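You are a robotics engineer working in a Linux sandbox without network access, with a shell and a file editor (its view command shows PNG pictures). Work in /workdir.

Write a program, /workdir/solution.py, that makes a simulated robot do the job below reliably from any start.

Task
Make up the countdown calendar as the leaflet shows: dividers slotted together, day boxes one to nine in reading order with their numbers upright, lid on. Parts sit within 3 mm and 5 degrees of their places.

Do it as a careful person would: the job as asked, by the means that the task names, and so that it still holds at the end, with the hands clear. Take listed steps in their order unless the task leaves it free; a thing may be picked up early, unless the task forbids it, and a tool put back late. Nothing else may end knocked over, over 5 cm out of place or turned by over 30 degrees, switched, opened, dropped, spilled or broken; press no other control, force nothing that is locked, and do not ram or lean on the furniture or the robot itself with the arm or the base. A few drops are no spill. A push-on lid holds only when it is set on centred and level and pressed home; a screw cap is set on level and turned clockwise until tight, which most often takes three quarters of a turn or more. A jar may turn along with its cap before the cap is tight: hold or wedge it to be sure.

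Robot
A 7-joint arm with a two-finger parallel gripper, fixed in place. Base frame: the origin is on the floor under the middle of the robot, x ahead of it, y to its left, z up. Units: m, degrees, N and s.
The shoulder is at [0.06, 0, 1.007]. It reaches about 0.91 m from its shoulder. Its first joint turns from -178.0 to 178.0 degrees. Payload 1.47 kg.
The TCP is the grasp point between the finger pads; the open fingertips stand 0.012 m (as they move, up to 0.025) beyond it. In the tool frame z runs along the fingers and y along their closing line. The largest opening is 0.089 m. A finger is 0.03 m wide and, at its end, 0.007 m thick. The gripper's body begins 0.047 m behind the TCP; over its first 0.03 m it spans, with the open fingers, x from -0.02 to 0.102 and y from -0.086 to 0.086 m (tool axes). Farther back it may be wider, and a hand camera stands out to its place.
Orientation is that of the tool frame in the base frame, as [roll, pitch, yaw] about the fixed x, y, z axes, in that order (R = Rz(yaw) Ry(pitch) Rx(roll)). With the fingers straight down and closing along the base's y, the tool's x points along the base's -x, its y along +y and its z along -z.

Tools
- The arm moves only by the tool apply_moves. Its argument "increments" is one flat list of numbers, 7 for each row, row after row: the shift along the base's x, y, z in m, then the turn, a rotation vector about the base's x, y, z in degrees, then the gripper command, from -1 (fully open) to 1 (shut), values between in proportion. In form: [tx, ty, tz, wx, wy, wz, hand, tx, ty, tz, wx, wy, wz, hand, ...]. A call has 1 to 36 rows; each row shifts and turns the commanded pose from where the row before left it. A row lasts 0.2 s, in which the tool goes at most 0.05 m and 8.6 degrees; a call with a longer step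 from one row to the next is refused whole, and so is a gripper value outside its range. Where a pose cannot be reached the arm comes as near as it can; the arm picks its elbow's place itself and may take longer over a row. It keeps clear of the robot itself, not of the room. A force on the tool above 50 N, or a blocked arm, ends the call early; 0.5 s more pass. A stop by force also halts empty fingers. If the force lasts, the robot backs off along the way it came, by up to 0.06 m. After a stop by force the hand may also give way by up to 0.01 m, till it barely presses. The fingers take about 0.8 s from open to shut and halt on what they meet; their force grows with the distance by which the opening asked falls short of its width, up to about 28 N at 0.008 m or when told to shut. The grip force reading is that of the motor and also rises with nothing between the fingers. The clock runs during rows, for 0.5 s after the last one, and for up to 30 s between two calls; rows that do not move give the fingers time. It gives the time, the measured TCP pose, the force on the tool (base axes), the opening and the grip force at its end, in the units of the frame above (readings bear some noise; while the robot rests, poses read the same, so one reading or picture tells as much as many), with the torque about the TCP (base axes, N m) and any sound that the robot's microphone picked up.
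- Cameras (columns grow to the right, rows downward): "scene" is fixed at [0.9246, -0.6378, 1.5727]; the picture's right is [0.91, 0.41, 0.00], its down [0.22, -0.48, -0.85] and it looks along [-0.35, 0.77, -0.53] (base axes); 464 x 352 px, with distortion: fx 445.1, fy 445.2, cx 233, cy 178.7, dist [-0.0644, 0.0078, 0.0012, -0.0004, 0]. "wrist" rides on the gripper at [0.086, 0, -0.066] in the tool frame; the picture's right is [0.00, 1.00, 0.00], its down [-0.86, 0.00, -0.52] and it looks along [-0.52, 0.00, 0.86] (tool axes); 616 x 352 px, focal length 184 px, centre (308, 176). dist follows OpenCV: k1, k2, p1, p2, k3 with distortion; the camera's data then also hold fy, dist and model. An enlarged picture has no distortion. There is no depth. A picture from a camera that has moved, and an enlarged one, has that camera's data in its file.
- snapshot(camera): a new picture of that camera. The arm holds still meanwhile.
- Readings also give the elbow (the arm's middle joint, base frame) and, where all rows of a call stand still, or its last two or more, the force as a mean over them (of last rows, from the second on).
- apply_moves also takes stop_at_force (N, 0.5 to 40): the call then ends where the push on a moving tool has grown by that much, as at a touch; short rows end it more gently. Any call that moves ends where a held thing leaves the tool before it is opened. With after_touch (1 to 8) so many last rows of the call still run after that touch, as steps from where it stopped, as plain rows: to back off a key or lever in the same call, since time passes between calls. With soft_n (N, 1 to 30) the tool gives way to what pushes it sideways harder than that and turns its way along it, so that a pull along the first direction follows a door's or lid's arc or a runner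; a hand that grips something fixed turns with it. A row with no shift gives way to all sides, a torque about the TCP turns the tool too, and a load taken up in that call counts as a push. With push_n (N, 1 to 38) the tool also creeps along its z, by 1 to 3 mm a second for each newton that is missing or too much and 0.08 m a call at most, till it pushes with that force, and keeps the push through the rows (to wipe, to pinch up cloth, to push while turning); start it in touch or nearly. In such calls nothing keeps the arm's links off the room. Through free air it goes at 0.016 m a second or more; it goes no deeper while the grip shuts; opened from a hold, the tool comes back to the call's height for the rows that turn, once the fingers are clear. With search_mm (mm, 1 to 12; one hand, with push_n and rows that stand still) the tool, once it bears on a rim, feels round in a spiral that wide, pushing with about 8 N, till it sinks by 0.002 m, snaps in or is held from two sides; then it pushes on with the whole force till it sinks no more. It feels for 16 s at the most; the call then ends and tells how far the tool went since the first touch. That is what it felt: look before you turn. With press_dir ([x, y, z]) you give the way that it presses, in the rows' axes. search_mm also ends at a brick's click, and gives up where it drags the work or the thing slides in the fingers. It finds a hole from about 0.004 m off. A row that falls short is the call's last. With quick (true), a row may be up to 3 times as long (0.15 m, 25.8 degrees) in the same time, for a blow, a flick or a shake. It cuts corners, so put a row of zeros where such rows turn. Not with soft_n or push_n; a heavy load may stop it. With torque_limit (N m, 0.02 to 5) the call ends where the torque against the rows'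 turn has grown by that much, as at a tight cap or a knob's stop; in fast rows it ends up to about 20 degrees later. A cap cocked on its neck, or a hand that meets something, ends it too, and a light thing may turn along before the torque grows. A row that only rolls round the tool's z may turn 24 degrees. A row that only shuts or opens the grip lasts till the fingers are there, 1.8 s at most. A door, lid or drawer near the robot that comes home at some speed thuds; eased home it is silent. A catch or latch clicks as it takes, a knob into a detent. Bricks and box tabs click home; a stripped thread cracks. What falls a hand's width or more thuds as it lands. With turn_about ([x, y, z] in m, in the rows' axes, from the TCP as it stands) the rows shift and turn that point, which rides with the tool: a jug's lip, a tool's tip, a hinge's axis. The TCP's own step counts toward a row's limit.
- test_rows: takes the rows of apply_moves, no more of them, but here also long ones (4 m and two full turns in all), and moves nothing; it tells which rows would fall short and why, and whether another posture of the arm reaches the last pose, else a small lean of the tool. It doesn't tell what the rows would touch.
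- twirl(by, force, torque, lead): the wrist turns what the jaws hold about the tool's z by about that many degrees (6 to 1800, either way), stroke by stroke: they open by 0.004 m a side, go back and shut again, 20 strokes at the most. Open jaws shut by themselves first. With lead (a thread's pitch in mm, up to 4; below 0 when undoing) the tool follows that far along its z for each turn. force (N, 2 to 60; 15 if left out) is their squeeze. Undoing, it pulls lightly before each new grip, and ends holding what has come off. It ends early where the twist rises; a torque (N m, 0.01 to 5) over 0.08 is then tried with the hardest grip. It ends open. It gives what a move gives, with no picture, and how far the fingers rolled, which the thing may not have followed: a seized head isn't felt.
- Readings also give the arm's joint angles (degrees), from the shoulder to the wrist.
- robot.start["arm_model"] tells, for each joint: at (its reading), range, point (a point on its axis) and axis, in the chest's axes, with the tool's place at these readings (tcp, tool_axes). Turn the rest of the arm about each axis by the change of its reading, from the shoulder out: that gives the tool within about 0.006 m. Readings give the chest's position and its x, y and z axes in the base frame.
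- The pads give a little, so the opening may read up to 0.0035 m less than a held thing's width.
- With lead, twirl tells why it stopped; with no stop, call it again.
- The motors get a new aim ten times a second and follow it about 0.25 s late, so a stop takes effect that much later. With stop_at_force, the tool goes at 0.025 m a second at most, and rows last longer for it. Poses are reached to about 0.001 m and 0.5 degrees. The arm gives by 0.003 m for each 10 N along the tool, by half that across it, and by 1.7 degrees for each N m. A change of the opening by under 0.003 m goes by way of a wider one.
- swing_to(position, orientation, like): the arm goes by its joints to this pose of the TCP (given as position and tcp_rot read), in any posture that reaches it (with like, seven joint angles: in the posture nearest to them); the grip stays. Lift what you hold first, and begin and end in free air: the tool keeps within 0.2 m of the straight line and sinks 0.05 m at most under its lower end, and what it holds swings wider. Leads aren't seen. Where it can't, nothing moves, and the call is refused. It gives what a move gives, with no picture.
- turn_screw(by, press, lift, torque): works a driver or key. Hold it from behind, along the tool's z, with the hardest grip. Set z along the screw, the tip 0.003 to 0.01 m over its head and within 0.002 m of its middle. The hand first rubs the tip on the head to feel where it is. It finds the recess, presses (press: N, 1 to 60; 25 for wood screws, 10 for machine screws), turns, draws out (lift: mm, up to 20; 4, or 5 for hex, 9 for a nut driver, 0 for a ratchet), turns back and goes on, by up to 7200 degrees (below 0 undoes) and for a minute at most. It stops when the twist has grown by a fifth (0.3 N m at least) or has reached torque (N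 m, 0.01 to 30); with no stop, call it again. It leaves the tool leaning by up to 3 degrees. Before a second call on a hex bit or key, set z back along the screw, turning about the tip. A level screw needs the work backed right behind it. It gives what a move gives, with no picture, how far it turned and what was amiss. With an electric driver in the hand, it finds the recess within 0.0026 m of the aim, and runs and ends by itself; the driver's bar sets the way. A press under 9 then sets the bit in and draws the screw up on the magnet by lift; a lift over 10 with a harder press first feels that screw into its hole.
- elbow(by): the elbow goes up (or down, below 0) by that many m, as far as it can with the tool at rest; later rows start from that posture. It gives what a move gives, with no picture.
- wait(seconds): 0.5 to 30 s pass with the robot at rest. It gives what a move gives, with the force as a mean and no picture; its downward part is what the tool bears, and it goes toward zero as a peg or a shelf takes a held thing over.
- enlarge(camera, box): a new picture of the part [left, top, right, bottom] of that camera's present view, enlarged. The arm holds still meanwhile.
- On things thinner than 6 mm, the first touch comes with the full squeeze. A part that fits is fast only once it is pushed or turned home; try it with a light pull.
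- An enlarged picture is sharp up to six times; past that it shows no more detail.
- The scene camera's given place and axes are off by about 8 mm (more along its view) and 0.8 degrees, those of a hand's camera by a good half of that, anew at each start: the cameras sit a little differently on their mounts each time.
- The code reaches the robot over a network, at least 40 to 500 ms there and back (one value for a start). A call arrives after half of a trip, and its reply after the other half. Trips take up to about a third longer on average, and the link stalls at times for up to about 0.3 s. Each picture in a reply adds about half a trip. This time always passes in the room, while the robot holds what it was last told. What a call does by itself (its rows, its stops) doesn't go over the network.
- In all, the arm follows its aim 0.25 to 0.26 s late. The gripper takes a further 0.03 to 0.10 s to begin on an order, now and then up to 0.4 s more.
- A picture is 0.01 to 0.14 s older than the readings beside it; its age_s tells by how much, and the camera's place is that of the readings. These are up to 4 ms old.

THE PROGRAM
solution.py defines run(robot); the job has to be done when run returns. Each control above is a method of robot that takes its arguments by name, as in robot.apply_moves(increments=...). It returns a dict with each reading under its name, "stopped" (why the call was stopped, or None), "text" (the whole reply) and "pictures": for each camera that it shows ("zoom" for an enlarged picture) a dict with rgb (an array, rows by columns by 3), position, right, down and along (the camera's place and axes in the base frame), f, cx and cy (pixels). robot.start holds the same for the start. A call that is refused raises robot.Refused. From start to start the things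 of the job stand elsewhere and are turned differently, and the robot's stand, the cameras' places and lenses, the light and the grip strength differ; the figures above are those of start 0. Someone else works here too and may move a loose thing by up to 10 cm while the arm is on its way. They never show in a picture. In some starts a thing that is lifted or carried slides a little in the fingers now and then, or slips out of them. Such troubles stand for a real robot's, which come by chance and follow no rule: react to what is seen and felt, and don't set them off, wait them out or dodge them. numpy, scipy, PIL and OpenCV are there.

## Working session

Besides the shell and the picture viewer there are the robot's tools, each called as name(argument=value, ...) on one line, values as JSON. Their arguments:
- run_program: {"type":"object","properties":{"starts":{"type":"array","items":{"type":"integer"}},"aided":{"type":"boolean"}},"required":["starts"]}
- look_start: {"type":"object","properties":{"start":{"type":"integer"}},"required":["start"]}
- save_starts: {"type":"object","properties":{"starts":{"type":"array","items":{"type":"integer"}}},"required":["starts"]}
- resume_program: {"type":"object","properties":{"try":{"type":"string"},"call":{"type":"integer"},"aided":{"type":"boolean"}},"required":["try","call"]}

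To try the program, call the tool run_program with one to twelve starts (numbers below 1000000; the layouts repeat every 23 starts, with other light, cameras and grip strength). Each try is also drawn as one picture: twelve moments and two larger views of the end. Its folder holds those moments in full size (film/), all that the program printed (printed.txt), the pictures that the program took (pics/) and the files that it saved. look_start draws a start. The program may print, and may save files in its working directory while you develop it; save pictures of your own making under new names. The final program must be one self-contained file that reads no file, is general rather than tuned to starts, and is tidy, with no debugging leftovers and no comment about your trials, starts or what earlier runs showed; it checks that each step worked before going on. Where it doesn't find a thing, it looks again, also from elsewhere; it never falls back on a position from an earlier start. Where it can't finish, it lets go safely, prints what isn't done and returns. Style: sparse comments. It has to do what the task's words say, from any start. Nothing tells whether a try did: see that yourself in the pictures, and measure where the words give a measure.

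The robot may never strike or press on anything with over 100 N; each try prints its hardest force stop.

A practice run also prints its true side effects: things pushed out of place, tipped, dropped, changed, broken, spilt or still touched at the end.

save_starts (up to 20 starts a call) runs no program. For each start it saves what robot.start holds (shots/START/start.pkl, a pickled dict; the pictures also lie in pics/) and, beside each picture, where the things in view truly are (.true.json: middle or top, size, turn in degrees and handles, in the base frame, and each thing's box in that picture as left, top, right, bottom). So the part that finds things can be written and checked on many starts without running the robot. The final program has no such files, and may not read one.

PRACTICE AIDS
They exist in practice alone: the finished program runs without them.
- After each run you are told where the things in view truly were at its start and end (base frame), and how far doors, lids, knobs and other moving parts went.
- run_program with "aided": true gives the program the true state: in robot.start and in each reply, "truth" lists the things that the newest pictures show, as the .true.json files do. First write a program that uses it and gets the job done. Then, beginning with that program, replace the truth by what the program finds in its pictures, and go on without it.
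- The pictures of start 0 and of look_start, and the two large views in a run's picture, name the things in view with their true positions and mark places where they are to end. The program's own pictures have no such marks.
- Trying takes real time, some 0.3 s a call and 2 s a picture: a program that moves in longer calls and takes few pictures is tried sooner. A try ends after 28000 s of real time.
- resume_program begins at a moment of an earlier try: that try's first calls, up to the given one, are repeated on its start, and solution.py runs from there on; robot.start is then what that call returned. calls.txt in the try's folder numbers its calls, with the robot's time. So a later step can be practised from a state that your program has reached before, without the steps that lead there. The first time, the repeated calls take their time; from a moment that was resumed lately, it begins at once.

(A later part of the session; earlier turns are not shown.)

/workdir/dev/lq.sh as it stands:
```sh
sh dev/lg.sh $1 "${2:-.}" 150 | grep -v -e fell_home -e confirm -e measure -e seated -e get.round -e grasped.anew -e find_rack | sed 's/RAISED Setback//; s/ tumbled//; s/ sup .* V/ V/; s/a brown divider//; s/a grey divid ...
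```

```bash
cd /workdir; cat src/52_loose.py; cat src/70_job.py
```

```text
# A loose divider is described by a frame in its middle, with x along it and y across its thickness.
CARD_MIDDLE = Pose(-CARD_HEIGHT / 2 * UP)
CARD_AXIS = CARD_MIDDLE(np.outer([-0.06, 0, 0.06], [1, 0, 0]))


def lies_in(blocks, card):
    return all(distance_to(blocks, point[None]) < 0.003 for point in card(CARD_AXIS))


def straight_edges(view, paint, near):
    """Long straight edges with the paint on one side: the rays to the two ends of each."""
    found = cv2.createLineSegmentDetector().detect((16 * np.sqrt(view.rgb[..., 0])).astype(np.uint8))[0]
    ends = np.zeros((0, 2, 2)) if found is None else found.reshape(-1, 2, 2)
    ends = ends[np.linalg.norm(ends[:, 1] - ends[:, 0], axis=1) * view.pixel_size(near) > 0.025]
    beside = 2.5 * unit(ends[:, 1] - ends[:, 0])[:, ::-1] * [1, -1]
    points = np.linspace(ends[:, 0], ends[:, 1], 9)
    like = np.maximum(*(paint(view.sample(points + s * beside)).mean(0) for s in (1, -1)))
    return unit(view.on_plane(ends[like > 0.4], near[2] - 0.1) - view.cam.p)


def lines_in_space(views, paint, near):
    """The middles and directions of the lines on which the straight edges of two pictures could lie."""
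    middles, directions = [], []
    sights = [(view.cam.p, straight_edges(view, paint, near)) for view in views]
    for (a, rays_a), (b, rays_b) in combinations(sights, 2):
        rays_a, rays_b = rays_a[:, None], rays_b[None]
        plane_a, plane_b = (unit(np.cross(rays[..., :1, :], rays[..., 1:, :])) for rays in (rays_a, rays_b))
        crossing = np.cross(plane_a, plane_b)
        ends_a = a + rays_a * ((plane_b @ (b - a)) / (rays_a * plane_b).sum(-1))[..., None]
        ends_b = b + rays_b * ((plane_a @ (a - b)) / (rays_b * plane_a).sum(-1))[..., None]
        along_a, along_b = ((ends * unit(crossing)).sum(-1) for ends in (ends_a, ends_b))
        low, high = np.maximum(along_a.min(-1), along_b.min(-1)), np.minimum(along_a.max(-1), along_b.max(-1))
        direction = unit(crossing[..., 0, :])
        middle = ends_a[..., 0, :] + ((low + high) / 2 - along_a[..., 0])[..., None] * direction
        ok = (high - low > 0.02) & (np.linalg.norm(crossing[..., 0, :], axis=-1) > 0.1)
        ok &= (np.abs(middle - near) < [0.17, 0.17, 0.09]).all(-1)
        middles.append(middle[ok])
        directions.append(direction[ok])
    return np.vstack(middles), np.vstack(directions)


def lines_over(seat):
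    """The lines on which the top edge of a divider could lie that is stuck in the grooves over this seat."""
    height, angle = (np.ravel(g)[:, None] for g in np.meshgrid(np.arange(0, 0.05, 0.001), np.radians(range(-30, 31))))
    return seat.p + height * UP, np.cos(angle) * seat.R[:, 0] + np.sin(angle) * UP


def in_the_open(case, points):
    """Which of these points are neither under the table top nor in the case's floor or walls."""
    x, y, z = np.moveaxis(case.inv()(points), -1, 0)
    out = np.maximum(np.abs(x), np.abs(y))
    return z + 0.004 > np.select([out < RIM_IN + 0.002, out < RIM_OUT], [-CASE_DEPTH, 0], -CASE_HEIGHT - BOARD_THICK)


def card_judge(views, paint, case):
    """A function that rates many plates at once: sharp edges all round, even paint within, and room to lie in."""
    layers = []
    for view in views:
        image = cv2.GaussianBlur(np.sqrt(view.rgb + 10), (0, 0), 1)
        dx, dy = (cv2.Sobel(image, -1, *order) / 8 for order in ((1, 0), (0, 1)))
        layers.append(np.dstack([(dx * dx).sum(-1), (dx * dy).sum(-1), (dy * dy).sum(-1), paint(view.rgb)]))

    def judge(middles, along, up, reach, with_ends):
        def at(x, z):
            return middles[:, None] + x[:, None] * along[:, None] + z[:, None] * up[:, None]

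        x, z = (np.ravel(g) for g in np.meshgrid(np.linspace(-reach, reach, 12), [-CARD_HEIGHT / 2, CARD_HEIGHT / 2]))
        sides = [(at(x, z), along)]
        if with_ends:
            sides.append((at(np.repeat([-CARD_HALF, CARD_HALF], 4), np.tile(np.linspace(-0.012, 0.012, 4), 2)), up))
        total = 0.0
        for view, layer in zip(views, layers):
            xx, _, yy, like = view.sample(view.project(at(x, 0.4 * z)), layer).T
            facing = np.abs((np.cross(along, up) * unit(view.cam.p - middles)).sum(1))
            even = (like / (1 + (xx + yy) / 0.02 * np.minimum(facing / 0.6, 1) ** 4)).mean(0)
            for (points, way), weight in zip(sides, (1, 0.5)):
                uv = view.project(points)
                u, v = unit(view.project(points + 1e-3 * way[:, None]) - uv).T
                xx, xy, yy, _ = view.sample(uv, layer).T
                sharp = np.sqrt(np.maximum(xx * v * v - 2 * xy * u * v + yy * u * u, 0))
                skew = np.sqrt(np.maximum(xx * u * u + 2 * xy * u * v + yy * v * v, 0))
                total = total + weight * even * (np.tanh((sharp - 2 * skew).clip(0) / 0.3) * view.inside(uv).T).mean(0)
        return total / len(views) * in_the_open(case, at(x, z)).mean(1) ** 2

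    return judge


def plate_marks(view, plate, reach, paint):
    eye = plate.inv()(view.cam.p)
    rim = np.array([[-1, 0, -1], [1, 0, -1], [1, 0, 1], [-1, 0, 1]]) * [CARD_HALF, 0, CARD_HEIGHT / 2]
    rim = rim[::-1] if eye[1] > 0 else rim
    model = np.vstack([line(rim[i - 1], rim[i], 0.004 if i % 2 else 0.0015)[1:-1] for i in range(4)])
    outward = np.cross(model[:, 3:], [0, np.sign(eye[1]), 0])
    model[:, 1] = -np.sign(eye[1] * ((eye - model[:, :3]) * outward).sum(1)) * CARD_THICK / 2
    edges = placed(plate, model)
    uv, normal = across(view, edges)
    pixels = max(reach / view.pixel_size(plate.p), 1.2)
    steps, profile = profiles(view, uv, normal, pixels + 3)
    contrast = np.linalg.norm(slope(profile), axis=-1) / np.sqrt(profile.mean(-1) + 20)
    like = np.pad(paint(profile), ((0, 0), (0, 4)), mode="edge")[:, 4:]
    offset, height = peaks(steps, np.sqrt(contrast), pixels, like)
    ok = view.inside(uv, 3) & ~hidden_by_hand(view, edges[:, :3])
    return Marks(view, model[ok, :3], (uv + offset[:, None] * normal)[ok], normal[ok], np.clip(height[ok] / 0.6, 0, 1))


def slot_signs(views, plate):
    """How plainly two slots cut into the plate's upper edge. Views count by how squarely they face it."""
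    x, z = np.meshgrid([-PITCH / 2, PITCH / 2], np.linspace(0.004, 0.012, 5))
    signs = []
    for view in views:
        left, *middle, right = (view.sample(view.project(plate(np.stack([x + dx, 0 * x, z], -1))))
                                for dx in (-0.005, -0.001, 0, 0.001, 0.005))
        apart = np.max([np.minimum(*(np.linalg.norm(m - side, axis=-1) for side in (left, right))) for m in middle], 0)
        signs.append(np.tanh(apart / np.sqrt(left.mean(-1) + 20) / 2).mean(0))
    facing = [1e-6 + (unit(view.cam.p - plate.p) @ plate.R[:, 1]) ** 2 for view in views]
    return float(np.average(signs, 0, facing).min())


def fit_loose_card(views, card, kind, white):
    """The pose of a divider in any attitude, and the support that it has. The slots tell its top from its bottom."""
    paint = card_paint(kind, white, 0.22)
    plate, support = fit_pose(lambda pose, reach: [plate_marks(view, pose, reach, paint) for view in views],
                              card @ CARD_MIDDLE, (0.003, 0.002, 0.0012, 0.001), (3, 3, 3, 3, 3, 3))
    over = Pose(R=turn([180, 0, 0]))
    # Dividers that cross a lower edge look like slots too.
    slots, plate = max(((slot_signs(views, pose), pose) for pose in (plate, plate @ over)),
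                       key=lambda f: f[0] * (1 + 0.25 * f[1].R[2, 2]))
    return (plate @ over if kind == "grey" else plate) @ CARD_MIDDLE.inv(), support * (0.6 + 0.4 * slots)


def plates_on_lines(judge, middles, along, rolls):
    """The likeliest plates that have a long edge on one of the lines and are rolled about it by one of the angles."""
    level = unit(np.cross(along, UP))
    angles = np.radians(rolls)[:, None, None]
    ups = np.cos(angles) * level + np.sin(angles) * np.cross(along, level)
    scores = np.array([judge(middles + CARD_HEIGHT / 2 * up, along, up, 0.03, False) for up in ups])
    best = np.argsort(-scores.max(0))[:60]
    along, up = along[best], ups[scores.argmax(0)[best], best]
    middles = middles[best] + CARD_HEIGHT / 2 * up + np.arange(-0.066, 0.067, 0.0015)[:, None, None] * along
    scores = np.array([judge(middle, along, up, 0.071, True) for middle in middles])
    plates = []
    for i in np.argsort(-scores.max(0)):
        plate = Pose(middles[scores[:, i].argmax(), i], np.column_stack([along[i], np.cross(up[i], along[i]), up[i]]))
        if all(np.linalg.norm(plate.p - other.p) > 0.004 for other in plates):
            plates.append(plate)
    return plates[:5]


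def find_loose_cards(views, kind, white, near, case, seat):
    """Dividers in any attitude near a point, from pictures taken from several sides; the surest first."""
    paint = card_paint(kind, white, 0.22)
    judge = card_judge(views, paint, case)
    middles, along = lines_in_space(views, paint, near)
    sectors = [(-25, 25), (25, 155), (155, 205), (205, 335)] if len(middles) else []
    plates = [plate for sector in sectors for plate in plates_on_lines(judge, middles, along, np.arange(*sector, 4))]
    if np.linalg.norm(flat(seat.p - near)) < 0.06:
        plates += plates_on_lines(judge, *lines_over(seat), [90])
    found = [fit_loose_card(views, plate @ CARD_MIDDLE.inv(), kind, white) for plate in plates]
    return [card for card, support in sorted(found, key=lambda f: -f[1]) if support > 0.5]


RELEASE = 0.0045


def wall_blocks():
    thick, high = (RIM_OUT - RIM_IN) / 2, CASE_HEIGHT / 2
    wall = Pose([0, RIM_IN + thick, -high]), np.array([RIM_OUT, thick, high])
    liner = Pose([0, (RIM_IN + LINER_IN) / 2, -high - LINER_DROP]), np.array([RIM_IN, 0.002, high])
    return [(Pose(R=rz(a)) @ pose, half) for pose, half in (wall, liner) for a in (0, 90, 180, 270)]


class Job:
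    def __init__(self, robot):
        self.robot, self.arm = robot, Arm(robot)
        self.board = self.case = self.rack = self.white = None
        self.part = self.grasp = self.held = None
        self.overview, self.racked = [], []
        self.lookouts = cycle([(0, 0.06, 0.35), (0.06, 0.02, 0.35), (-0.06, -0.01, 0.35)])
        self.blocks, self.peak = wall_blocks(), 0.0
        self.undone, self.tries_left = ["the whole job"], 40

    # Moving

    def clear_height(self, tools):
        """How high the TCP has to be for the hand and its load to pass over everything, turned as in these poses."""
        points = HAND if self.held is None else np.vstack([HAND, self.held(self.part.shape)])
        sag = max(-(points @ tool.R[2]).min() for tool in tools)
        return max(self.board.p[2] + CASE_HEIGHT, self.peak) + 0.019 + max(sag, 0.026)

    def check_hold(self):
        if self.held is not None and self.arm.opening < 0.5 * self.grasp.width:
            part, below = self.part, flat((self.arm.pose @ self.held).p)
            self.held, self.peak = None, self.board.p[2] + part.tallest
            part.near = below + (self.board.p[2] - part.shape[:, 2].min()) * UP
            raise Setback(f"{part} slipped out of the fingers")

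    def try_go(self, goal, **options):
        arm = self.arm
        for tries_left in (2, 1, 0):
            arrived = arm.move(goal, **options)
            if arrived or "left the tool" not in arm.stopped or not tries_left:
                break
            arm.move(rest=3)
            self.check_hold()
        self.check_hold()
        return arrived

    def go(self, goal, **options):
        if not self.try_go(goal, **options):
            raise Setback(f"a move was stopped: {self.arm.stopped}")

    def unwind(self, goal):
        """Brings the arm into a posture from which it can reach the goal, high over the board's front."""
        arm, out = self.arm, self.arm.outward(goal.p)
        flange = flat(arm.shoulder) + 0.4 * out + (self.board.p[2] + 0.26 + arm.WRIST_BACK) * UP
        self.try_go(arm.aim.raised(max(flange[2] - arm.WRIST_BACK - arm.aim.p[2], 0)), speed=0.02)
        self.try_go(Pose(flange + arm.WRIST_BACK * arm.aim.R[:, 2], arm.aim.R), speed=0.02, rest=1)
        upright = hand_pose(flange, heading(out) - 180).R
        for R in (goal.R, upright, turn(50 * np.cross(out, UP)) @ upright):
            with suppress(self.robot.Refused):
                arm.swing(Pose(flange + arm.WRIST_BACK * R[:, 2], R))
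                if not arm.contorted:
                    break
        self.check_hold()

    def travel(self, goal, height=0.0, grip=None):
        """Up, across and down."""
        arm = self.arm
        height = max(height, self.clear_height(arm.path_to(goal, 1, 15)))
        pace = dict(grip=grip, rest=1) if self.held is None else dict(speed=0.03, spin=6.0, rest=1)
        if arm.aim.p[2] < height - 0.003:
            up = arm.aim.raised(height - arm.aim.p[2])
            if not self.try_go(up, speed=0.02):
                self.go(arm.nearest_reached(up), speed=0.02)
        above = goal.raised(max(height - goal.p[2], 0))
        if not self.try_go(above, **pace) or arm.contorted:
            self.unwind(above)
            self.go(above, **pace)
        arm.raise_elbow()
        if goal.p[2] < height - 0.001:
            self.go(goal, speed=0.005, stop_at_force=6)

    def look_at(self, points, distance, side=np.zeros(3), slants=(12, 24)):
        """A picture of these points from above and a little to one side, or None if the arm can't get there."""
        ways = [turn(angle * rz(a)[:, 0])[:, 2] for angle in slants for a in range(0, 360, 45)]
        eyes = [(0.5 * slant(way) + 200 * extra - 200 * way @ side, points.mean(0) + (distance + extra) * way)
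                for way in ways for extra in (0, 0.06, 0.12)]
        pose = self.arm.viewpoint(points, eyes, self.clear_height)
        if pose is None:
            return None
        self.travel(pose, grip=SHUT)
        return self.arm.look(points)

    def look_round(self, points, distance, side, apart, slants=(12, 24)):
        """Pictures from this side and from this many degrees to its left and right; none unless there are two."""
        views = [self.look_at(points, distance, rz(a) @ side, slants) for a in (-apart, 0, apart)]
        views = [view for view in views if view is not None]
        return views if len(views) > 1 else []

    # Finding the work

    def find_board(self):
        arm, start = self.arm, self.robot.start["pictures"]
        views = [View(start["scene"]), arm.view(start["wrist"])]
        level = arm.shoulder[2] - 0.26
        self.board, share = find_board(views, level, arm.shoulder)
        for swing in (-40, 0, 40, 80):
            if share > 0.25:
                return
            eye = flat(arm.shoulder) + 0.4 * rz(swing)[:, 0] + (level + 0.36) * UP
            arm.move(hand_pose(eye, swing - 180, -20 * rz(swing)[:, 1]), rest=1)
            views.append(arm.look())
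            self.board, share = find_board(views, level, arm.shoulder)
        if share < 0.15:
            raise Trouble("the project board was not found")

    def look_over(self):
        """Three pictures along the board, each time from somewhere else."""
< truncated lines 281-370 >
... not None:
                _, near = spot_rack(view, self.board, self.white, self.case)
                rack, kinds, worth = fit_rack(view, near, self.white, expected)
                if worth > 0.5 and view.inside(view.project(rack(corners(0.082, 0.062, 0, 0)))).all():
                    self.rack, self.racked = rack, kinds
                    return True
                if worth > 0.5:
                    continue
            rack = None
            self.look_over()
        return False

    def spot_lids(self):
        """Where each picture of the board shows the lid, with a score; the best first."""
        level = self.board.raised(LID_THICK)
        found = [spot_lid(view, level, 0.5, 0.26, self.white, self.case) for view in self.overview]
        return sorted(found, key=lambda f: -f[0])

    def clutter(self, views, points):
        """Blocks for the board, the case's floor, the rack, and the boxes that the views show beside these points."""
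        blocks = [(self.board.raised(-0.013), np.array([*BOARD_HALF, 0.01])),
                  (self.case.raised(-CASE_DEPTH - 0.013), np.array([RIM_IN, RIM_IN, 0.01]))]
        blocks += rack_blocks(self.rack, self.racked) if self.rack else []
        plan = Plan(Pose(flat(points.mean(0)) + (self.board.p[2] + BOX_HEIGHT - 0.004) * UP), 0.18, 0.18, 0.0025)
        for number in BOX_TINTS:
            (score, point), = spot_box(views, BoxPaint(number, self.white), plan, 1)
            if score > 0.3 and np.linalg.norm((points - point)[:, :2], axis=1).min() > 0.033:
                blocks.append((Pose(point - 0.008 * UP), np.array([0.028, 0.028, 0.02])))
        return blocks

    # Planning

    def clearance(self, tool, opening):
        points = tool(hand_points(opening))
        body = tool(HAND[HAND[:, 2] < -0.04])
        table, knobs = self.board.p[2] - BOARD_THICK, self.board.p[2] + BOX_HEIGHT + KNOB_HEIGHT
        walls = distance_to(self.blocks, self.case.inv()(points))
        return min(walls, points[:, 2].min() - table, body[:, 2].min() - knobs)

    def trespass(self, tool):
        """How far the hand reaches past the board's ends, or into the room behind it where the leaflet leans."""
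        x, y, z = self.board.inv()(tool(HAND)).T
        behind = (y - BOARD_HALF[1] - 0.05 - 0.5 * z)[np.abs(x) < 0.35]
        return max(behind.max(initial=0), np.abs(x).max() - BOARD_HALF[0] - 0.19)

    def can_work(self, tool, opening):
        return self.arm.reaches(tool) and self.arm.reaches(tool.raised(0.07)) and self.clearance(tool, opening) > 0.0015

    def can_grasp(self, part, tool, width):
        if part.tumbled and not self.arm.reaches((tool @ Pose(-part.standoff * UP)).raised(0.07)):
            return False
        return slant(-tool.R[:, 2]) < part.steepest and self.can_work(tool, width + part.room + 0.002)

    def seat_for(self, part, held, margin=0.0):
        """A seat that the part can be put into as it is held, or None."""
        tools = [(seat, self.case @ seat @ held.inv()) for seat in part.seats]
        tools.sort(key=lambda t: abs(self.arm.roll(t[1])))
        return next((seat for seat, tool in tools if self.can_work(tool, part.width + RELEASE + margin)), None)

    def parking_tool(self, poses, held, opening):
        """The easiest pose of the hand that brings what it holds to one of these poses, or None."""
        tools = [pose @ held.inv() for pose in poses]
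        tools = sorted((tool for tool in tools if tool.R[2, 2] < 0), key=lambda tool: abs(self.arm.roll(tool)))
        return next((tool for tool in tools if self.can_work(tool, opening) and self.trespass(tool) < 0.01), None)

    def choose_grasp(self, part, pose):
        def first_cost(grasp):
            tool = pose @ grasp.tool
            tried = sum(np.all(np.abs(step(tool, failed)) < [0.01] * 3 + [20] * 3) for failed in part.failed)
            return grasp.cost + 0.03 * abs(self.arm.roll(tool)) + 120 * tried

        best = (np.inf, None)
        grasps = (grasp for grasp in part.grasps(pose) if slant(-pose.R @ grasp.tool.R[:, 2]) < part.steepest)
        for cost, grasp in sorted(((first_cost(grasp), grasp) for grasp in grasps), key=lambda option: option[0]):
            if cost >= best[0]:
                break
            tool = pose @ grasp.tool
            if self.can_grasp(part, tool, grasp.width):
                hand = tool(hand_points(grasp.width + part.room))
                overlap = sum(max(0.002 - distance_to([block], hand), 0) for block in part.clutter)
                cost += 1500 * self.trespass(tool) + 40 * (overlap > 0) + 5000 * overlap
                if cost < best[0]:
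                    best = min(best, (cost + part.onward_cost(grasp), grasp), key=lambda option: option[0])
        return best[1]

    # Handling

    def pick(self, part, pose):
        arm = self.arm
        part.near, part.parked = pose.p, None
        grasp = self.choose_grasp(part, pose)
        if grasp is None or part.tumbled and len(part.failed) > 2:
            part.failed.clear()
            part.nudge(pose)
            raise Setback(f"the fingers could not get round {part}")
        part.failed.append(pose @ grasp.tool)
        vantage = part.vantage(pose, grasp.tool)
        self.travel(vantage, grip=grip_for(grasp.width + part.room))
        arm.settle(vantage, 0.0015)
        pose = part.confirm(pose)
        if pose is None:
            raise Setback(f"{part} is no longer where it was seen")
        goal = pose @ grasp.tool
        back, lift = part.ways(pose, goal)
        above = goal.moved(0.55 * part.standoff * back)
        self.go(above, speed=0.005, stop_at_force=4)
        arm.settle(above)
        if arm.move(goal, speed=0.002, stop_at_force=3):
            arm.settle(goal, 0.001)
        elif not arm.is_at(goal, 0.003, 3):
            raise Setback(f"the fingers met something on their way to {part}")
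        if grasp.feel:
            arm.move(arm.aim @ Pose(grasp.feel * UP), speed=0.0008, stop_at_force=3)
        arm.set_grip(SHUT)
        if abs(arm.opening - grasp.width) > min(0.003, 0.6 * grasp.width):
            self.let_go()
            raise Setback(f"the grasp of {part} failed")
        part.failed.clear()
        self.part, self.grasp, self.held, self.peak = part, grasp, part.gripped(arm.pose.inv() @ pose), 0.0
        self.go(arm.aim.moved(0.02 * lift), speed=0.004, stop_at_force=12)

    def let_go(self, room=RELEASE):
        self.held = None
        self.arm.move(grip=grip_for(self.arm.opening + room), rest=2)
        self.try_go(self.arm.aim.raised(0.012), speed=0.004)
        self.try_go(self.arm.aim.raised(0.035), speed=0.02, rest=1)

    def sight(self, part):
        """Hovers over the part's seat and measures the case and the part in the hand. Returns the seat."""
        arm = self.arm
        for _ in range(4):
            seat = self.seat_for(part, self.held)
            if seat is None:
                return None
            hover = (self.case @ seat @ self.held.inv()).raised(part.hover - seat.p[2] - part.shape[:, 2].min())
            if not arm.is_at(hover.raised(arm.pose.p[2] - hover.p[2]), 0.01, 8):
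                self.travel(hover, hover.p[2])
            self.go(hover, speed=0.01, rest=1)
            if not self.check_case(arm.look()):
                continue
            held = part.in_hand(self.held)
            self.go(None, rest=1)
            if held is None:
                return None
            self.held = held
            if self.seat_for(part, held) is seat:
                return seat
        return None

    def lower(self, goal, speed, force):
        """Lowers the held part to the goal. Returns the force on it if it comes to bear on something, or None."""
        arm = self.arm
        for _ in range(5):
            if self.try_go(goal, speed=speed, stop_at_force=force):
                return None
            if arm.stopped == arm.FELL_SHORT:
                raise Setback(arm.stopped)
            arm.move(arm.aim.raised(-0.0008), rest=5)
            self.check_hold()
            push = np.array(arm.reading["mean force"])
            if push[2] > 1.0 + 0.4 * np.linalg.norm(push[:2]):
                return push
            goal = goal.moved(0.00015 * flat(push))
        return None

    def fingertips_on(self, top):
        """A pose in which the shut fingertips touch the origin of a level frame."""
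        def cost(tool):
            cramped = self.clearance(tool, 0) < 0.0015
            return 20 * slant(-tool.R[:, 2]) + abs(arm.roll(tool) - arm.present_roll) + 1000 * cramped

        arm = self.arm
        tools = [top @ knob_pinch(np.zeros(3), yaw, lean, 0) for lean in range(0, 33, 8) for yaw in (0, 90, 180, 270)]
        tools = [tool for tool in tools if arm.reaches(tool) and arm.reaches(tool.raised(0.07))]
        if not tools:
            raise Setback("a part is out of reach")
        return min(tools, key=cost)

    def lies_flush(self, top, force):
        """Presses on the origin of a level frame, and tells whether the fingertips come to rest there."""
        tool = self.fingertips_on(top)
        self.travel(tool.raised(0.03), grip=SHUT)
        if self.lower(tool.raised(0.008), 0.004, force) is None:
            self.lower(tool.raised(-0.004 - 0.0003 * force), 0.0008, force)
        height = self.arm.pose.p[2] - tool.p[2]
        self.go(self.arm.aim.raised(0.02), speed=0.005)
        return -0.0035 < height < 0.001

    def stroke(self, tool, depth, shift):
        """Sets the shut fingertips on what lies at most this deep under this pose, and slides them along on it."""
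        arm = self.arm
        self.travel(tool.raised(0.03), grip=SHUT)
        if self.lower(tool.raised(-depth), 0.0015, 2) is not None:
            arm.move(arm.aim.moved(shift), speed=0.002, push_n=4, press_dir=[0, 0, -1])
            arm.aim = arm.pose
        self.go(arm.aim.raised(0.02), speed=0.005)

    def place(self, part):
        """Puts the held part into its seat and returns that seat's pose."""
        for _ in range(3):
            seat = self.sight(part)
            if seat is None:
                break
            if part.insert(seat):
                self.let_go()
                return self.case @ seat
        self.put_aside()
        raise Setback(f"{part} has to be grasped anew")

    def free_spots(self, radius):
        """Bare places on the board within easy reach, best first."""
        plan = Plan(self.board, *BOARD_HALF, 0.004)
        pictures = [plan.of(view) for view in self.overview]
        colours = tint(np.vstack([image[valid] for image, valid in pictures]))
        paint = Paint(np.median(colours[colours[:, 0] - self.white[0] < -0.15], 0), 0.2)
        bare = sum(valid * (paint(image) - 0.6) for image, valid in pictures) > 0
        if not isinstance(self.part, Lid):
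            bare &= np.abs(self.spot_lids()[0][1].inv()(plan.points)[..., :2]).max(-1) > LID_HALF + 0.01
        room = cv2.distanceTransform(np.pad(bare, 1).astype(np.uint8), cv2.DIST_L2, 3)[1:-1, 1:-1] * plan.step
        span = np.linalg.norm((plan.points - self.arm.shoulder)[..., :2], axis=-1)
        way = np.linalg.norm(plan.points - self.arm.aim.p, axis=-1)
        score = np.minimum(room, radius + 0.015) - 0.5 * np.maximum(np.abs(span - 0.48) - 0.1, 0) - 0.02 * way
        for _ in range(8):
            _, where = best_pixel(score)
            yield plan.point(*where)
            cv2.circle(score, where, 8, -1, -1)

    def put_aside(self):
        part, held = self.part, self.held
        for poses in part.parking_places():
            tool = self.parking_tool(poses, held, self.grasp.width + part.room)
            if tool is None:
                continue
            self.travel(tool.raised(0.06))
            if self.lower(tool.raised(0.024), 0.005, 4) is None:
                self.arm.settle(tool.raised(0.024))
                self.lower(tool.raised(-0.012), 0.0015, 3)
                self.go(self.arm.aim.raised(0.0007), rest=1)
                part.parked = self.arm.pose @ held
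                body = part.parked(part.shape)
                part.near = flat(body.mean(0)) + (self.board.p[2] - part.shape[:, 2].min()) * UP
                self.peak = body[:, 2].max()
                self.let_go(part.room)
                return
        raise Trouble(f"there is no room to set {part} down")

    def attempt(self, part):
        if self.held is None:
            pose = part.locate()
            if pose is None:
                return
            self.pick(part, pose)
        seat = self.place(part)
        part.near = seat.p
        if not part.seated(seat):
            raise Setback(f"{part} does not sit right")

    def install(self, part):
        """Returns whether the part ends in its seat."""
        for _ in range(8):
            self.tries_left -= 1
            if self.tries_left < 0:
                raise Trouble("too many steps have gone wrong")
            try:
                self.attempt(part)
                self.blocks += part.blocks
                return True
            except (Setback, self.robot.Refused) as setback:
                print(setback)
        if self.held is not None:
            self.put_aside()
        return False

    def prepare(self):
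        self.find_board()
        self.arm.trespass = self.trespass
        for stage in (self.calibrate, self.find_label):
            for tries_left in (2, 1, 0):
                try:
                    stage()
                    break
                except Setback as setback:
                    if not tries_left:
                        raise Trouble(setback)

    def make_up(self):
        """Goes stage by stage. A part that won't go in is tried once more at the end of its stage."""
        stages = [[Divider(self, kind, side) for side in (1, -1)] for kind in ("brown", "grey")]
        stages += [[DayBox(self, number) for number in range(1, 10)], [Lid(self)]]
        self.undone = sum(stages, [])
        for parts in stages:
            for part in 2 * parts:
                if part in self.undone and self.install(part):
                    self.undone.remove(part)
            if any(part in self.undone for part in parts):
                return

    def withdraw(self):
        """Sets down whatever is still held, and lifts the hand clear."""
        arm = self.arm
        if self.held is not None:
            self.held = None
            arm.move(arm.aim.raised(self.board.p[2] - arm.aim.p[2]), speed=0.003, stop_at_force=3)
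            self.let_go()
        if self.board is not None:
            arm.move(arm.aim.raised(max(self.board.p[2] + 0.24 - arm.aim.p[2], 0)), speed=0.02, rest=1)


def run(robot):
    job = Job(robot)
    try:
        job.prepare()
        job.make_up()
    except Exception as error:
        print(f"{type(error).__name__}: {error}")
    job.withdraw()
    print(f"Not done: {', '.join(map(str, job.undone))}." if job.undone else "The calendar is made up.")
```

```bash
cd /workdir; sed -n 118,215p src/70_job.py; cat dev/t_station.py; cat dev/t_choose.py; cat dev/x_lay.py
```

```text
    def look_over(self):
        """Three pictures along the board, each time from somewhere else."""
        arm, board = self.arm, self.board
        R = hand_pose(board.p, board.yaw - 90, 25 * board.R[:, 0]).R
        middle = next(self.lookouts)
        way = board.R[:, 0] * (1 if board.inv()(arm.aim.p)[0] < middle[0] else -1)
        self.overview = []
        for eye in board(middle) + np.outer([-0.28, 0, 0.28], way):
            self.travel(arm.nearest_reached(Pose(eye - R @ arm.mount.p, R)), grip=SHUT)
            self.overview.append(arm.look())
        return self.overview

    def rough_case(self, heights):
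        near, angles = self.board.raised(CASE_HEIGHT), range(0, 90, 3)
        score, case = spot_case(self.overview[1], near, 0.17, angles, heights)
        for view in self.overview[::2]:
            if score < 0.09:
                below = Pose(flat(view.cam.p) + near.p[2] * UP, near.R)
                score, case = max((score, case), spot_case(view, below, 0.17, angles, heights), key=lambda f: f[0])
        if score < 0.06:
            raise Setback("the case was not found")
        return case

    def calibrate(self):
        """Learns where the hand camera truly sits by looking at the case's rim with the hand turned many ways."""
        arm = self.arm
        self.board, _ = find_board(self.look_over(), self.board.p[2], arm.shoulder)
        case = self.rough_case(np.arange(-0.04, 0.041, 0.01))
        views = []
        for roll, height, lean, ahead in ((0, 0.16, 0, 0.04), (60, 0.14, -18, -0.03), (140, 0.10, 0, 0.02),
                                          (60, 0.09, 0, 0.02), (-60, 0.14, -18, -0.03), (-140, 0.10, 0, 0.02)):
            frame = rz(heading(arm.outward(case.p)) - 180 - roll)
            pose = hand_pose(case.p + frame @ [ahead, 0, height], heading(frame[:, 0]), lean * frame[:, 1])
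            self.travel(arm.nearest_reached(pose))
            views.append(arm.look(case(CASE_TOP)))
        mount, case, error = calibrate(views + self.overview, arm.mount, case)
        if error > 0.4:
            raise Setback("the pictures of the case do not agree")
        arm.mount, self.case, self.white = mount, case, rim_white(views, case)
        self.board, _ = find_board(self.overview, case.p[2] - CASE_HEIGHT, arm.shoulder)

    def find_label(self):
        """Turns the case's frame so that the label is at its front."""
        arm = self.arm
        walls = [self.case @ Pose(R=rz(a)) for a in (0, 90, 180, 270)]
        shares = []
        for wall in sorted(walls, key=lambda wall: -wall.R[:, 1] @ arm.outward(wall.p)):
            points = wall(corners(RIM_OUT, 0, -CASE_HEIGHT, 0) + [0, -RIM_OUT, 0])
            eyes = [(200 * abs(x) + 100 * z, wall([x, -RIM_OUT - y, z]))
                    for x in (0, -0.06, 0.06) for y, z in ((0.10, 0.16), (0.07, 0.18), (0.10, 0.24))]
            pose = arm.viewpoint(points, eyes, self.clear_height)
            if pose is not None:
                self.travel(pose)
                shares.append((label_share(arm.look(points), wall, self.white), wall))
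                if shares[-1][0] > 0.55:
                    break
        share, wall = max(shares, key=lambda s: s[0], default=(0, None))
        if share < 0.3:
            raise Setback("the case's label was not found")
        self.case = wall

    def find_case(self):
        """Finds the case anew after it has been moved."""
        self.look_over()
        case = self.rough_case([0])
        view = self.look_at(case(CASE_TOP), 0.24)
        if view is None:
            raise Setback("the case is out of reach")
        case, support = follow_case(view, case)
        if support < 0.35:
            raise Setback("the case was not found")
        self.case = case
        self.find_label()

    def check_case(self, view):
        """Follows small shifts of the case, and returns False if it had to be found anew."""
        case, support = follow_case(view, self.case) if view else (None, 0)
        if support < 0.35 or np.linalg.norm(case.p - self.case.p) > 0.03:
            self.find_case()
            return False
        self.case = case
        return True

    def find_rack(self, expected):
        """Finds the rack by the dividers in it, and notes the kind in each slot. Returns whether it was found."""
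        rack = self.rack
        for _ in range(4):
            if rack is None:
                _, rack = max((spot_rack(view, self.board, self.white, self.case) for view in self.overview),
                              key=lambda f: f[0])
            view = self.look_at(rack(corners(0.09, 0.085, 0, 0)), 0.22)
            if view is not None:
                _, near = spot_rack(view, self.board, self.white, self.case)
                rack, kinds, worth = fit_rack(view, near, self.white, expected)
                if worth > 0.5 and view.inside(view.project(rack(corners(0.082, 0.062, 0, 0)))).all():
                    self.rack, self.racked = rack, kinds
                    return True
                if worth > 0.5:
import sys; sys.path.insert(0,'/workdir/dev')
from lib import *
class R: pass
for s in map(int,sys.argv[1:]):
    r=R(); r.start=pickle.load(open(f'/workdir/shots/{s}/start.pkl','rb'))
    d=json.load(open(f'/workdir/shots/{s}/pics/000_scene.true.json')); T=[v for v in d.values() if isinstance(v,list) and v and isinstance(v[0],dict) and 'centre' in v[0]][0]
    j=Job(r); j.white=np.zeros(2); j.find_board(); j.board.p[2]=0.748
    c=[t for t in T if t['name']=='calendar case'][0]; j.case=Pose([*c['centre'][:2],0.81],rz(c['yaw']))
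    p=Divider(j,'brown',1); p.tumbled=True
    costs=[(p.onward_cost(g),g) for g in p.edge_pinches(Pose(),np.arange(-3,4)*0.015) if g.feel and g.tool.R[2,1]>0.999 and g.tool.p[1]>0]
    ok=sorted(c for c,g in costs if c<180)
    print(s,'r=%.2f yaw%d'%(np.hypot(j.case.p[0]-.06,j.case.p[1]),wrap(j.case.yaw-heading(j.case.p-j.arm.shoulder),90)),[len(x[1]) for x in p.stations],len(ok),sorted({round(np.degrees(np.arcsin(g.tool.R[0,2]))) for c,g in costs if c<180}),flush=True)
import sys,time; sys.path.insert(0,'/workdir/dev')
from lib import *
class R: pass
def setup(run,k,nseated):
    V=views('/workdir/runs/'+run); v=V[k]; s=int(run.split('start')[1])%23
    r=R(); r.start=pickle.load(open(f'/workdir/shots/{s}/start.pkl','rb')); j=Job(r)
    j.white=v.info['white']; j.case=Pose(*v.info['case']); j.board=Pose(*v.info['board']); j.arm.trespass=j.trespass; j.overview=V[:3]
    parts=[Divider(j,kind,sd) for kind in('brown','grey') for sd in(1,-1)]
    for p in parts[:nseated]: j.blocks+=p.blocks
    p=parts[nseated]; p.tumbled=True
    rv=[w for w in V[:k] if w.tag.endswith('find_rack')][-1]
    j.rack,j.racked,_=fit_rack(rv,spot_rack(rv,j.board,j.white,j.case)[1],j.white,{p.kind,'grey'}); j.racked[j.racked.index(p.kind)]=None
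    g=V[k-2:k+1]; j.look_round=lambda *a,**kw: g
    near=np.mean([w.on_plane(np.array([w.size/2]),0.76)[0] for w in g],0)
    return j,p,p.search(near)
if __name__=='__main__':
  for a in sys.argv[1:]:
    run,k,n=a.split(':'); j,p,pose=setup(run.replace('_','_start'),int(k),int(n)); t=time.time()
    g=j.choose_grasp(p,pose)
    print(a,pose.p,g and (g.cost,g.tool.p*1e3,g.feel,round(slant(-(pose@g.tool).R[:,2])),p.onward_cost(g)),'%.1fs'%(time.time()-t),[len(x[1]) for x in p.stations or []])


_ARMED=[None]
_place=Job.place
def _place2(self,part):
    if _ARMED[0] is None: return _place(self,part)
    mode,rng=_ARMED[0]; _ARMED[0]=None
    for _ in range(200):
        if mode=='wall':
            wall=min((self.case@Pose(R=rz(a)) for a in (0,90,180,270)),key=lambda w:w.R[:,1]@(self.rack.p-w.p))
            pose=wall@Pose([rng.uniform(-.03,.03),-0.114,-CASE_HEIGHT+CARD_HEIGHT+0.012],turn([-9,0,0])@rz(180*rng.integers(2)))
        else:
            pose=Pose(next(self.free_spots(0.077))+(CARD_HEIGHT+0.008)*UP,rz(rng.uniform(0,360))@turn([9,0,0]))
        tool=pose@self.held.inv()
        if self.arm.reaches(tool) and self.arm.reaches(tool.raised(0.08)): break
    else: return _place(self,part)
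    self.travel(tool)
    self.arm.move(grip=grip_for(0.012),rest=2); self.arm.move(self.arm.aim.raised(0.06),speed=0.008); self.arm.set_grip(SHUT)
    _log('   DROP',mode); self.check_hold()
Job.place=_place2
def _mk(self):
    rng=np.random.default_rng(int(abs(self.robot.start['position'][0])*1e4)+1)
    parts=[Divider(self,kind,side) for kind in ('brown','grey') for side in (1,-1)][:3]; self.undone=list(parts)
    for part,mode in zip(parts,('flat','wall','flat')):
        _ARMED[0]=(mode,rng); self.tries_left=10
        try: ok=self.install(part) or self.install(part)
        except Trouble as e: ok=False; _log('XX FAILED',part.name,e)
        print('=>',mode,ok)
        if not ok: return
        self.undone.remove(part)
Job.make_up=_mk
```

```bash
cd /workdir; cat src/10_arm.py; sh dev/lq.sh 049_start90 | head -60
```

```text
FULL_OPENING = 0.089
SHUT = 1.0


def grip_for(opening):
    return float(np.clip(1 - 2 * opening / FULL_OPENING, -1, 1))


def fingertip(opening):
    """How far the fingertips stand beyond the TCP."""
    return 0.0255 - 0.0135 * (opening / FULL_OPENING) ** 2.2


def hand_blocks(opening):
    """One half of the gripper as blocks in the tool frame: fingertip, finger, linkage and body."""
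    half, tip = opening / 2, fingertip(opening)
    return np.array([((-0.015, half, tip - 0.034), (0.015, half + 0.007, tip)),
                     ((-0.015, half, tip - 0.060), (0.015, half + 0.014, tip - 0.018)),
                     ((-0.017, 0.0, -0.08), (0.017, half + 0.028, tip - 0.041)),
                     ((-0.023, 0.0, -0.15), (0.023, 0.088, -0.041))])


def hand_points(opening):
    """Points all over the gripper and its camera, in the tool frame."""
    housings = [((0.0, 0.0, -0.10), (0.104, 0.05, -0.047)), ((-0.055, 0.0, -0.25), (0.055, 0.055, -0.085))]
    points = []
    for (low, high), n in zip([*hand_blocks(opening), *housings], (5, 4, 4, 4, 4, 3)):
        points.append(np.stack(np.meshgrid(*np.linspace(low, high, n).T), -1).reshape(-1, 3))
    points = np.vstack(points)
    return np.vstack([points, points * [1, -1, 1]])


HAND = hand_points(0.02)


def hidden_by_hand(view, points):
    """Which of these points the fingers or the gripper's body may hide."""
    eye = view.tool.inv()(view.cam.p)
    rays = view.tool.inv()(points) - eye
    rays = np.where(np.abs(rays) < 1e-9, 1e-9, rays)
    hidden = np.zeros(len(rays), bool)
    for block in hand_blocks(view.opening) + np.outer([-1, 1], [0.002, 0.0013, 0.001]):
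        for side in (1, -1):
            t = (block * [1, side, 1] - eye)[:, None] / rays
            enter, leave = t.min(0).max(1), t.max(0).min(1)
            hidden |= (enter < leave) & (enter < 1) & (leave > 0)
    return hidden


def step(a, b):
    """The shift and the turn from one pose to another."""
    return np.r_[b.p - a.p, rotvec(b.R @ a.R.T)]


def pairs(items):
    return zip(items, items[1:])


class Arm:
    """Keeps the commanded pose and turns pose goals into rows."""
    UPPER_ARM, FOREARM, FOREARM_SKEW, WRIST_BACK, WRIST_SIDE = 0.2977, 0.3511, 0.2225, 0.247, 0.076
    STRETCH, ROLL_LIMIT = 0.641, 158.0
    FELL_SHORT = "the arm fell short"

    def __init__(self, robot):
        self.robot = robot
        model = robot.start["arm_model"]
        self.shoulder = np.array(robot.start["chest position"]) + model["point"][1]
        self.take(robot.start)
        self.aim = self.pose
        self.grip = grip_for(self.opening)
        told = View(robot.start["pictures"]["wrist"]).told
        self.told_mount = self.pose.inv() @ told
        self.mount = self.told_mount
        self.wide = robot.start["pictures"]["wrist"]
        self.trespass = lambda pose: 0.0

    def take(self, reading):
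        self.reading = reading
        self.pose = Pose(reading["position"], Rotation.from_euler("xyz", reading["tcp_rot"], degrees=True).as_matrix())
        self.opening = reading["opening"]
        self.stopped = reading["stopped"]
        return reading

    def points_ahead(self, pose):
        z, out = pose.R[:, 2], self.outward(pose.p - self.WRIST_BACK * pose.R[:, 2])
        return z @ out > 0.78 and abs(np.cross(out, z)[2]) < 0.4

    def posture(self, pose):
        """With the elbow up: the distance from shoulder to wrist, whether the wrist is at ease, and the last joint's
        angle. The wrist can be straight or bent upward only while the hand points ahead."""
        z, ahead = pose.R[:, 2], self.points_ahead(pose)
        flange = pose.p - self.WRIST_BACK * z - self.shoulder
        forearm = unit(flat(flange)) - 0.5 * UP
        for _ in range(4):
            side = unit(UP - z[2] * z if ahead else forearm - (forearm @ z) * z)
            wrist = flange - self.WRIST_SIDE * side
            stretch = np.linalg.norm(wrist)
            cosine = (self.FOREARM ** 2 + stretch ** 2 - self.UPPER_ARM ** 2) / (2 * self.FOREARM * stretch)
            pitch = np.arcsin(wrist[2] / stretch) - np.arccos(min(cosine, 1)) - self.FOREARM_SKEW
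            forearm = unit(flat(wrist)) * np.cos(pitch) + UP * np.sin(pitch)
        bent = forearm @ z < 0.927 and unit(np.cross(forearm, z)) @ unit(np.cross(forearm, UP)) < 0.7
        at_ease = wrist[2] > -0.145 and stretch > 0.3 if ahead else bent
        return stretch, at_ease, -heading(pose.R.T @ side)

    def roll(self, pose):
        return self.posture(pose)[2]

    @property
    def present_roll(self):
        joint = self.reading["joint angles"][6]
        return joint + wrap(self.roll(self.aim) - joint)

    @property
    def contorted(self):
        joints = self.reading["joint angles"]
        return joints[5] < 0 and not self.points_ahead(self.aim) or abs(joints[0]) > 165

    def reaches(self, pose, roll_limit=ROLL_LIMIT):
        stretch, at_ease, roll = self.posture(pose)
        return 0.21 <= stretch <= self.STRETCH and at_ease and abs(roll) <= roll_limit

    def outward(self, point):
        return unit(flat(point - self.shoulder))

    def nearest_reached(self, pose):
        shifts = sorted(np.arange(-0.25, 0.1, 0.01), key=abs)
        return next(filter(self.reaches, (pose.moved(shift * self.outward(pose.p)) for shift in shifts)), pose)

    def viewpoint(self, points, eyes, lowest):
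        """A pose within reach and above lowest([pose]) that shows the points from one of the eyes, given with costs."""
        middle = points.mean(0)
        out, now = self.outward(middle), self.present_roll
        options = []
        for roll in range(-150, 151, 30):
            for lean in (-15, 0, 12, 24, 36, 48):
                R = hand_pose(middle, heading(out) - 180 - roll, -lean * np.cross(UP, out)).R
                for cost, eye in eyes:
                    askew = np.degrees(np.arccos(unit(middle - eye) @ R @ unit([-0.25, 0, 1])))
                    cost = cost + 0.4 * askew + 0.3 * abs(lean) + 0.04 * abs(roll - now)
                    options.append((cost, Pose(eye - R @ self.mount.p, R)))
        frame = View(self.wide)
        frame.opening = self.opening
        for _, pose in sorted(options, key=lambda option: option[0]):
            frame.tool, frame.cam = pose, pose @ self.mount
            if pose.p[2] >= lowest([pose]) and self.reaches(pose) and frame.inside(frame.project(points), 4).all():
                if not hidden_by_hand(frame, points).any() and not self.trespass(pose):
                    return pose
        return None

    def path_to(self, goal, speed, spin):
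        """Poses from the aim to the goal, bowed to stay within reach and turning the way that the last joint allows."""
        (yaw, lean), (last_yaw, last_lean) = hand_angles(self.aim), hand_angles(goal)
        start, end = self.aim.p - self.shoulder, goal.p - self.shoulder
        swing = wrap(heading(end) - heading(start))
        rough = swing - (self.roll(goal) - self.present_roll) if abs(self.roll(goal)) < self.ROLL_LIMIT + 10 else 0
        change = rough + wrap(last_yaw - yaw - rough)
        # A lean that is the same at both ends turns with the hand, so that what it holds stays level.
        carry = change if np.linalg.norm(rz(change) @ lean - last_lean) < 6 else swing

        def poses(steps, bulge):
            path = []
            for t in np.arange(steps + 1) / steps:
                p = start + t * (end - start) + bulge * np.sin(np.pi * t) * unit(unit(flat(start)) + unit(flat(end)))
                ahead = wrap(heading(p) - heading(start) - t * swing)
                path.append(hand_pose(self.shoulder + p, yaw + t * change + ahead,
                                      rz(t * carry + ahead) @ (lean + t * (rz(-carry) @ last_lean - lean))))
            return path

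        def faults(bulge):
            return sum(100 * self.trespass(pose) + (not self.reaches(pose, 180)) for pose in poses(12, bulge))

        far = np.linalg.norm(flat(end - start)) > 0.05 or abs(change) > 20
        bulge = min((0, -0.03, 0.03, -0.06, 0.06, -0.1, 0.1, -0.15, 0.15, 0.22, 0.3), key=faults) if far else 0
        longest = np.linalg.norm([step(a, b).reshape(2, 3) for a, b in pairs(poses(12, bulge))], axis=2).max(0)
        rows = 12 * max(longest / [speed, spin])
        return poses(max(int(np.ceil(rows)), 1), bulge)

    def move(self, goal=None, speed=0.045, spin=8.0, grip=None, rest=0, **options):
        """Returns False if the move was stopped or fell short."""
        if grip is not None:
            self.grip = grip
        poses = [self.aim] if goal is None else self.path_to(goal, speed, spin)
        poses += [poses[-1]] * rest
        rows = [[*step(a, b), self.grip] for a, b in pairs(poses)]
        for i in range(0, len(rows), 36):
            self.take(self.robot.apply_moves(increments=np.ravel(rows[i:i + 36]).tolist(), **options))
            self.aim = poses[min(i + 36, len(rows))]
            if not self.stopped and not self.is_at(self.aim, 0.012, 4):
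                self.stopped = self.FELL_SHORT
            if self.stopped:
                self.aim = self.pose
                return False
        return True

    def is_at(self, goal, distance, angle):
        error = step(self.pose, goal)
        return np.linalg.norm(error[:3]) < distance and np.linalg.norm(error[3:]) < angle

    def swing(self, goal):
        """Goes to the goal by the joints, and arrives with the elbow up."""
        like = np.array([heading(goal.p - self.shoulder), 0, 0, 105, 0, 75, self.roll(goal)])
        angles = Rotation.from_matrix(goal.R).as_euler("xyz", degrees=True)
        self.take(self.robot.swing_to(position=goal.p.tolist(), orientation=angles.tolist(), like=like.tolist()))
        self.aim = self.pose

    def raise_elbow(self):
        wrist = self.pose.p - self.WRIST_BACK * self.pose.R[:, 2]
        if abs((self.reading["elbow"] - self.shoulder) @ np.cross(UP, self.outward(wrist))) > 0.07:
            self.take(self.robot.elbow(by=0.3))

    def settle(self, goal, tolerance=0.0007, **options):
        """Goes to the goal, then takes out what the readings show to be left."""
        arrived = self.move(goal, rest=1, **options)
        for _ in range(2):
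            error, askew = self.pose.p - goal.p, rotvec(self.pose.R @ goal.R.T)
            if not arrived or (np.abs(error).max() < tolerance and np.abs(askew).max() < 0.35):
                break
            self.aim = goal.moved(0.75 * error, 0.75 * askew)
            arrived = self.move(goal, rest=1, **options)
        return arrived

    def torque(self):
        return np.mean([self.take(self.robot.wait(seconds=0.5))["ft_torque"] for _ in range(3)], 0)

    def set_grip(self, grip):
        self.move(grip=grip, rest=1)

    def view(self, picture):
        view = View(picture)
        view.tool = Pose(self.pose.p, view.told.R @ self.told_mount.R.T)
        view.cam = view.tool @ self.mount
        view.opening = self.opening
        return view

    def look(self, points=None, margin=6):
        """A picture of the hand camera, enlarged round the points if there are any."""
        if points is not None:
            frame = View(self.wide)
            frame.cam = self.pose @ self.mount
            uv = frame.project(points)
            low, high = np.clip(uv.min(0) - margin, 0, frame.size), np.clip(uv.max(0) + margin, 0, frame.size)
            scale = max(((high - low) / frame.size).max(), 1 / 6)
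            if scale < 0.85:
                half = frame.size * scale / 2
                middle = np.clip((low + high) / 2, half, frame.size - half)
                box = [int(round(x)) for x in (*(middle - half), *(middle + half))]
                return self.view(self.robot.enlarge(camera="wrist", box=box)["pictures"]["zoom"])
        return self.view(self.robot.snapshot(camera="wrist")["pictures"]["wrist"])
==  call 23 view 11 t 49.4
locate (550.0 335.1 787.7 y-90.0 t0.0) [0.0 0.1 -0.3] V11
cg 0 (0.0 0.0 5.5 y0.0 t0.0) 2
pick (-0.4 -0.0 6.2 y0.0 t0.1) open 2.4
DROP flat
attempt (' slipped out of the fingers') 
locate (399.4 386.9 749.2 y-42.7 t90.0) [-0.1 -0.6 0.2] V19
cg 37.5 (-26.9 -24.7 -17.0 y150.0 t90.0) 34 slant 30 roll -128
pick (-28.3 -27.8 -16.8 y150.5 t89.7) open 34.2
lower bears: part (-77.0 16.7 23.0 y84.8 t89.9) F [-0.4 -0.3 2.5]
put_aside done (-76.9 16.7 23.0 y84.7 t90.0) slant 55 j (9.7 55.5 3.4 49.9 2.8 129 6.8) model 4.99
locate (485.8 121.4 832.0 y88.9 t90.0) [-0.2 0.6 0.0] V23
cg 25 (-10.8 0.0 8.1 y0.0 t25.0) 2 slant 65 roll 157
pick (-10.8 -0.0 8.5 y0.0 t24.9) open 2.2
lower bears: part (0.4 24.7 -19.5 y180.0 t0.1) F [0.0 -0.1 2.4]
thread in off seat (-0.4 0.3 0.5 y-0.0 t0.1)
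lies_flush True -1.8
==  call 125 view 25 t 277
locate (629.0 335.6 787.7 y-90.0 t0.0) [-1.0 0.6 -0.3] V25
cg 0 (0.0 0.0 5.5 y0.0 t0.0) 2
pick (0.3 0.0 5.7 y-0.0 t0.1) open 1.9
DROP wall
attempt (' slipped out of the fingers') 
locate (557.3 200.1 749.1 y6.7 t90.0) [-0.8 -0.1 0.1] V33
cg none
stroke (-93.3 106.8 -60.2 y0.0 t0.0) P(-35.0 105.6 -5.0 y179.9 t11.9)
locate (557.5 200.0 749.5 y6.6 t90.0) [-0.6 -0.2 0.5] V40
cg none
stroke (-93.3 108.1 -60.1 y0.0 t0.0) P(-34.9 105.4 -5.4 y180.0 t12.1)
locate (557.6 199.8 749.7 y6.7 t90.0) [-0.4 -0.3 0.7] V47
cg none
stroke (-93.8 108.5 -60.1 y0.1 t0.0) P(-35.7 107.2 -5.9 y-179.8 t12.2)
locate (557.3 199.8 749.3 y6.7 t90.0) [-0.7 -0.3 0.3] V54
cg none
stroke (-94.5 109.3 -60.3 y0.0 t0.0) P(-35.2 107.0 -4.8 y179.9 t12.3)
locate (557.8 199.8 749.4 y6.7 t90.0) [-0.2 -0.4 0.4] V61
cg none
stroke (-94.1 109.7 -60.3 y0.1 t0.0) P(-37.7 108.3 -8.2 y-179.9 t12.3)
locate (557.9 199.6 749.0 y6.8 t90.0) [-0.2 -0.5 0.0] V68
cg none
stroke (-94.4 110.4 -60.8 y-0.0 t0.0) P(-35.5 107.2 -7.1 y-179.9 t12.3)
locate (557.5 199.5 749.2 y6.7 t90.0) [-0.6 -0.6 0.2] V75
cg none
stroke (-95.0 110.1 -60.3 y0.0 t0.0) P(-36.0 108.5 -8.3 y179.7 t12.0)
XX FAILED 
==  call 300 view 76 t 714
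locate (557.9 200.0 749.7 y6.7 t90.0) [-0.2 -0.1 0.7] V82
cg none
stroke (-94.9 111.9 -59.9 y0.1 t0.0) P(-38.8 110.3 -10.1 y-179.6 t12.0)
locate (557.6 199.9 749.5 y6.8 t90.0) [-0.4 -0.2 0.5] V89
cg none
stroke (-95.9 112.3 -59.8 y-0.0 t0.0) P(-38.1 111.5 -10.9 y179.8 t12.3)
XX FAILED  too many steps have gone wrong
END calls 344 views 90 cpu 74.3
```

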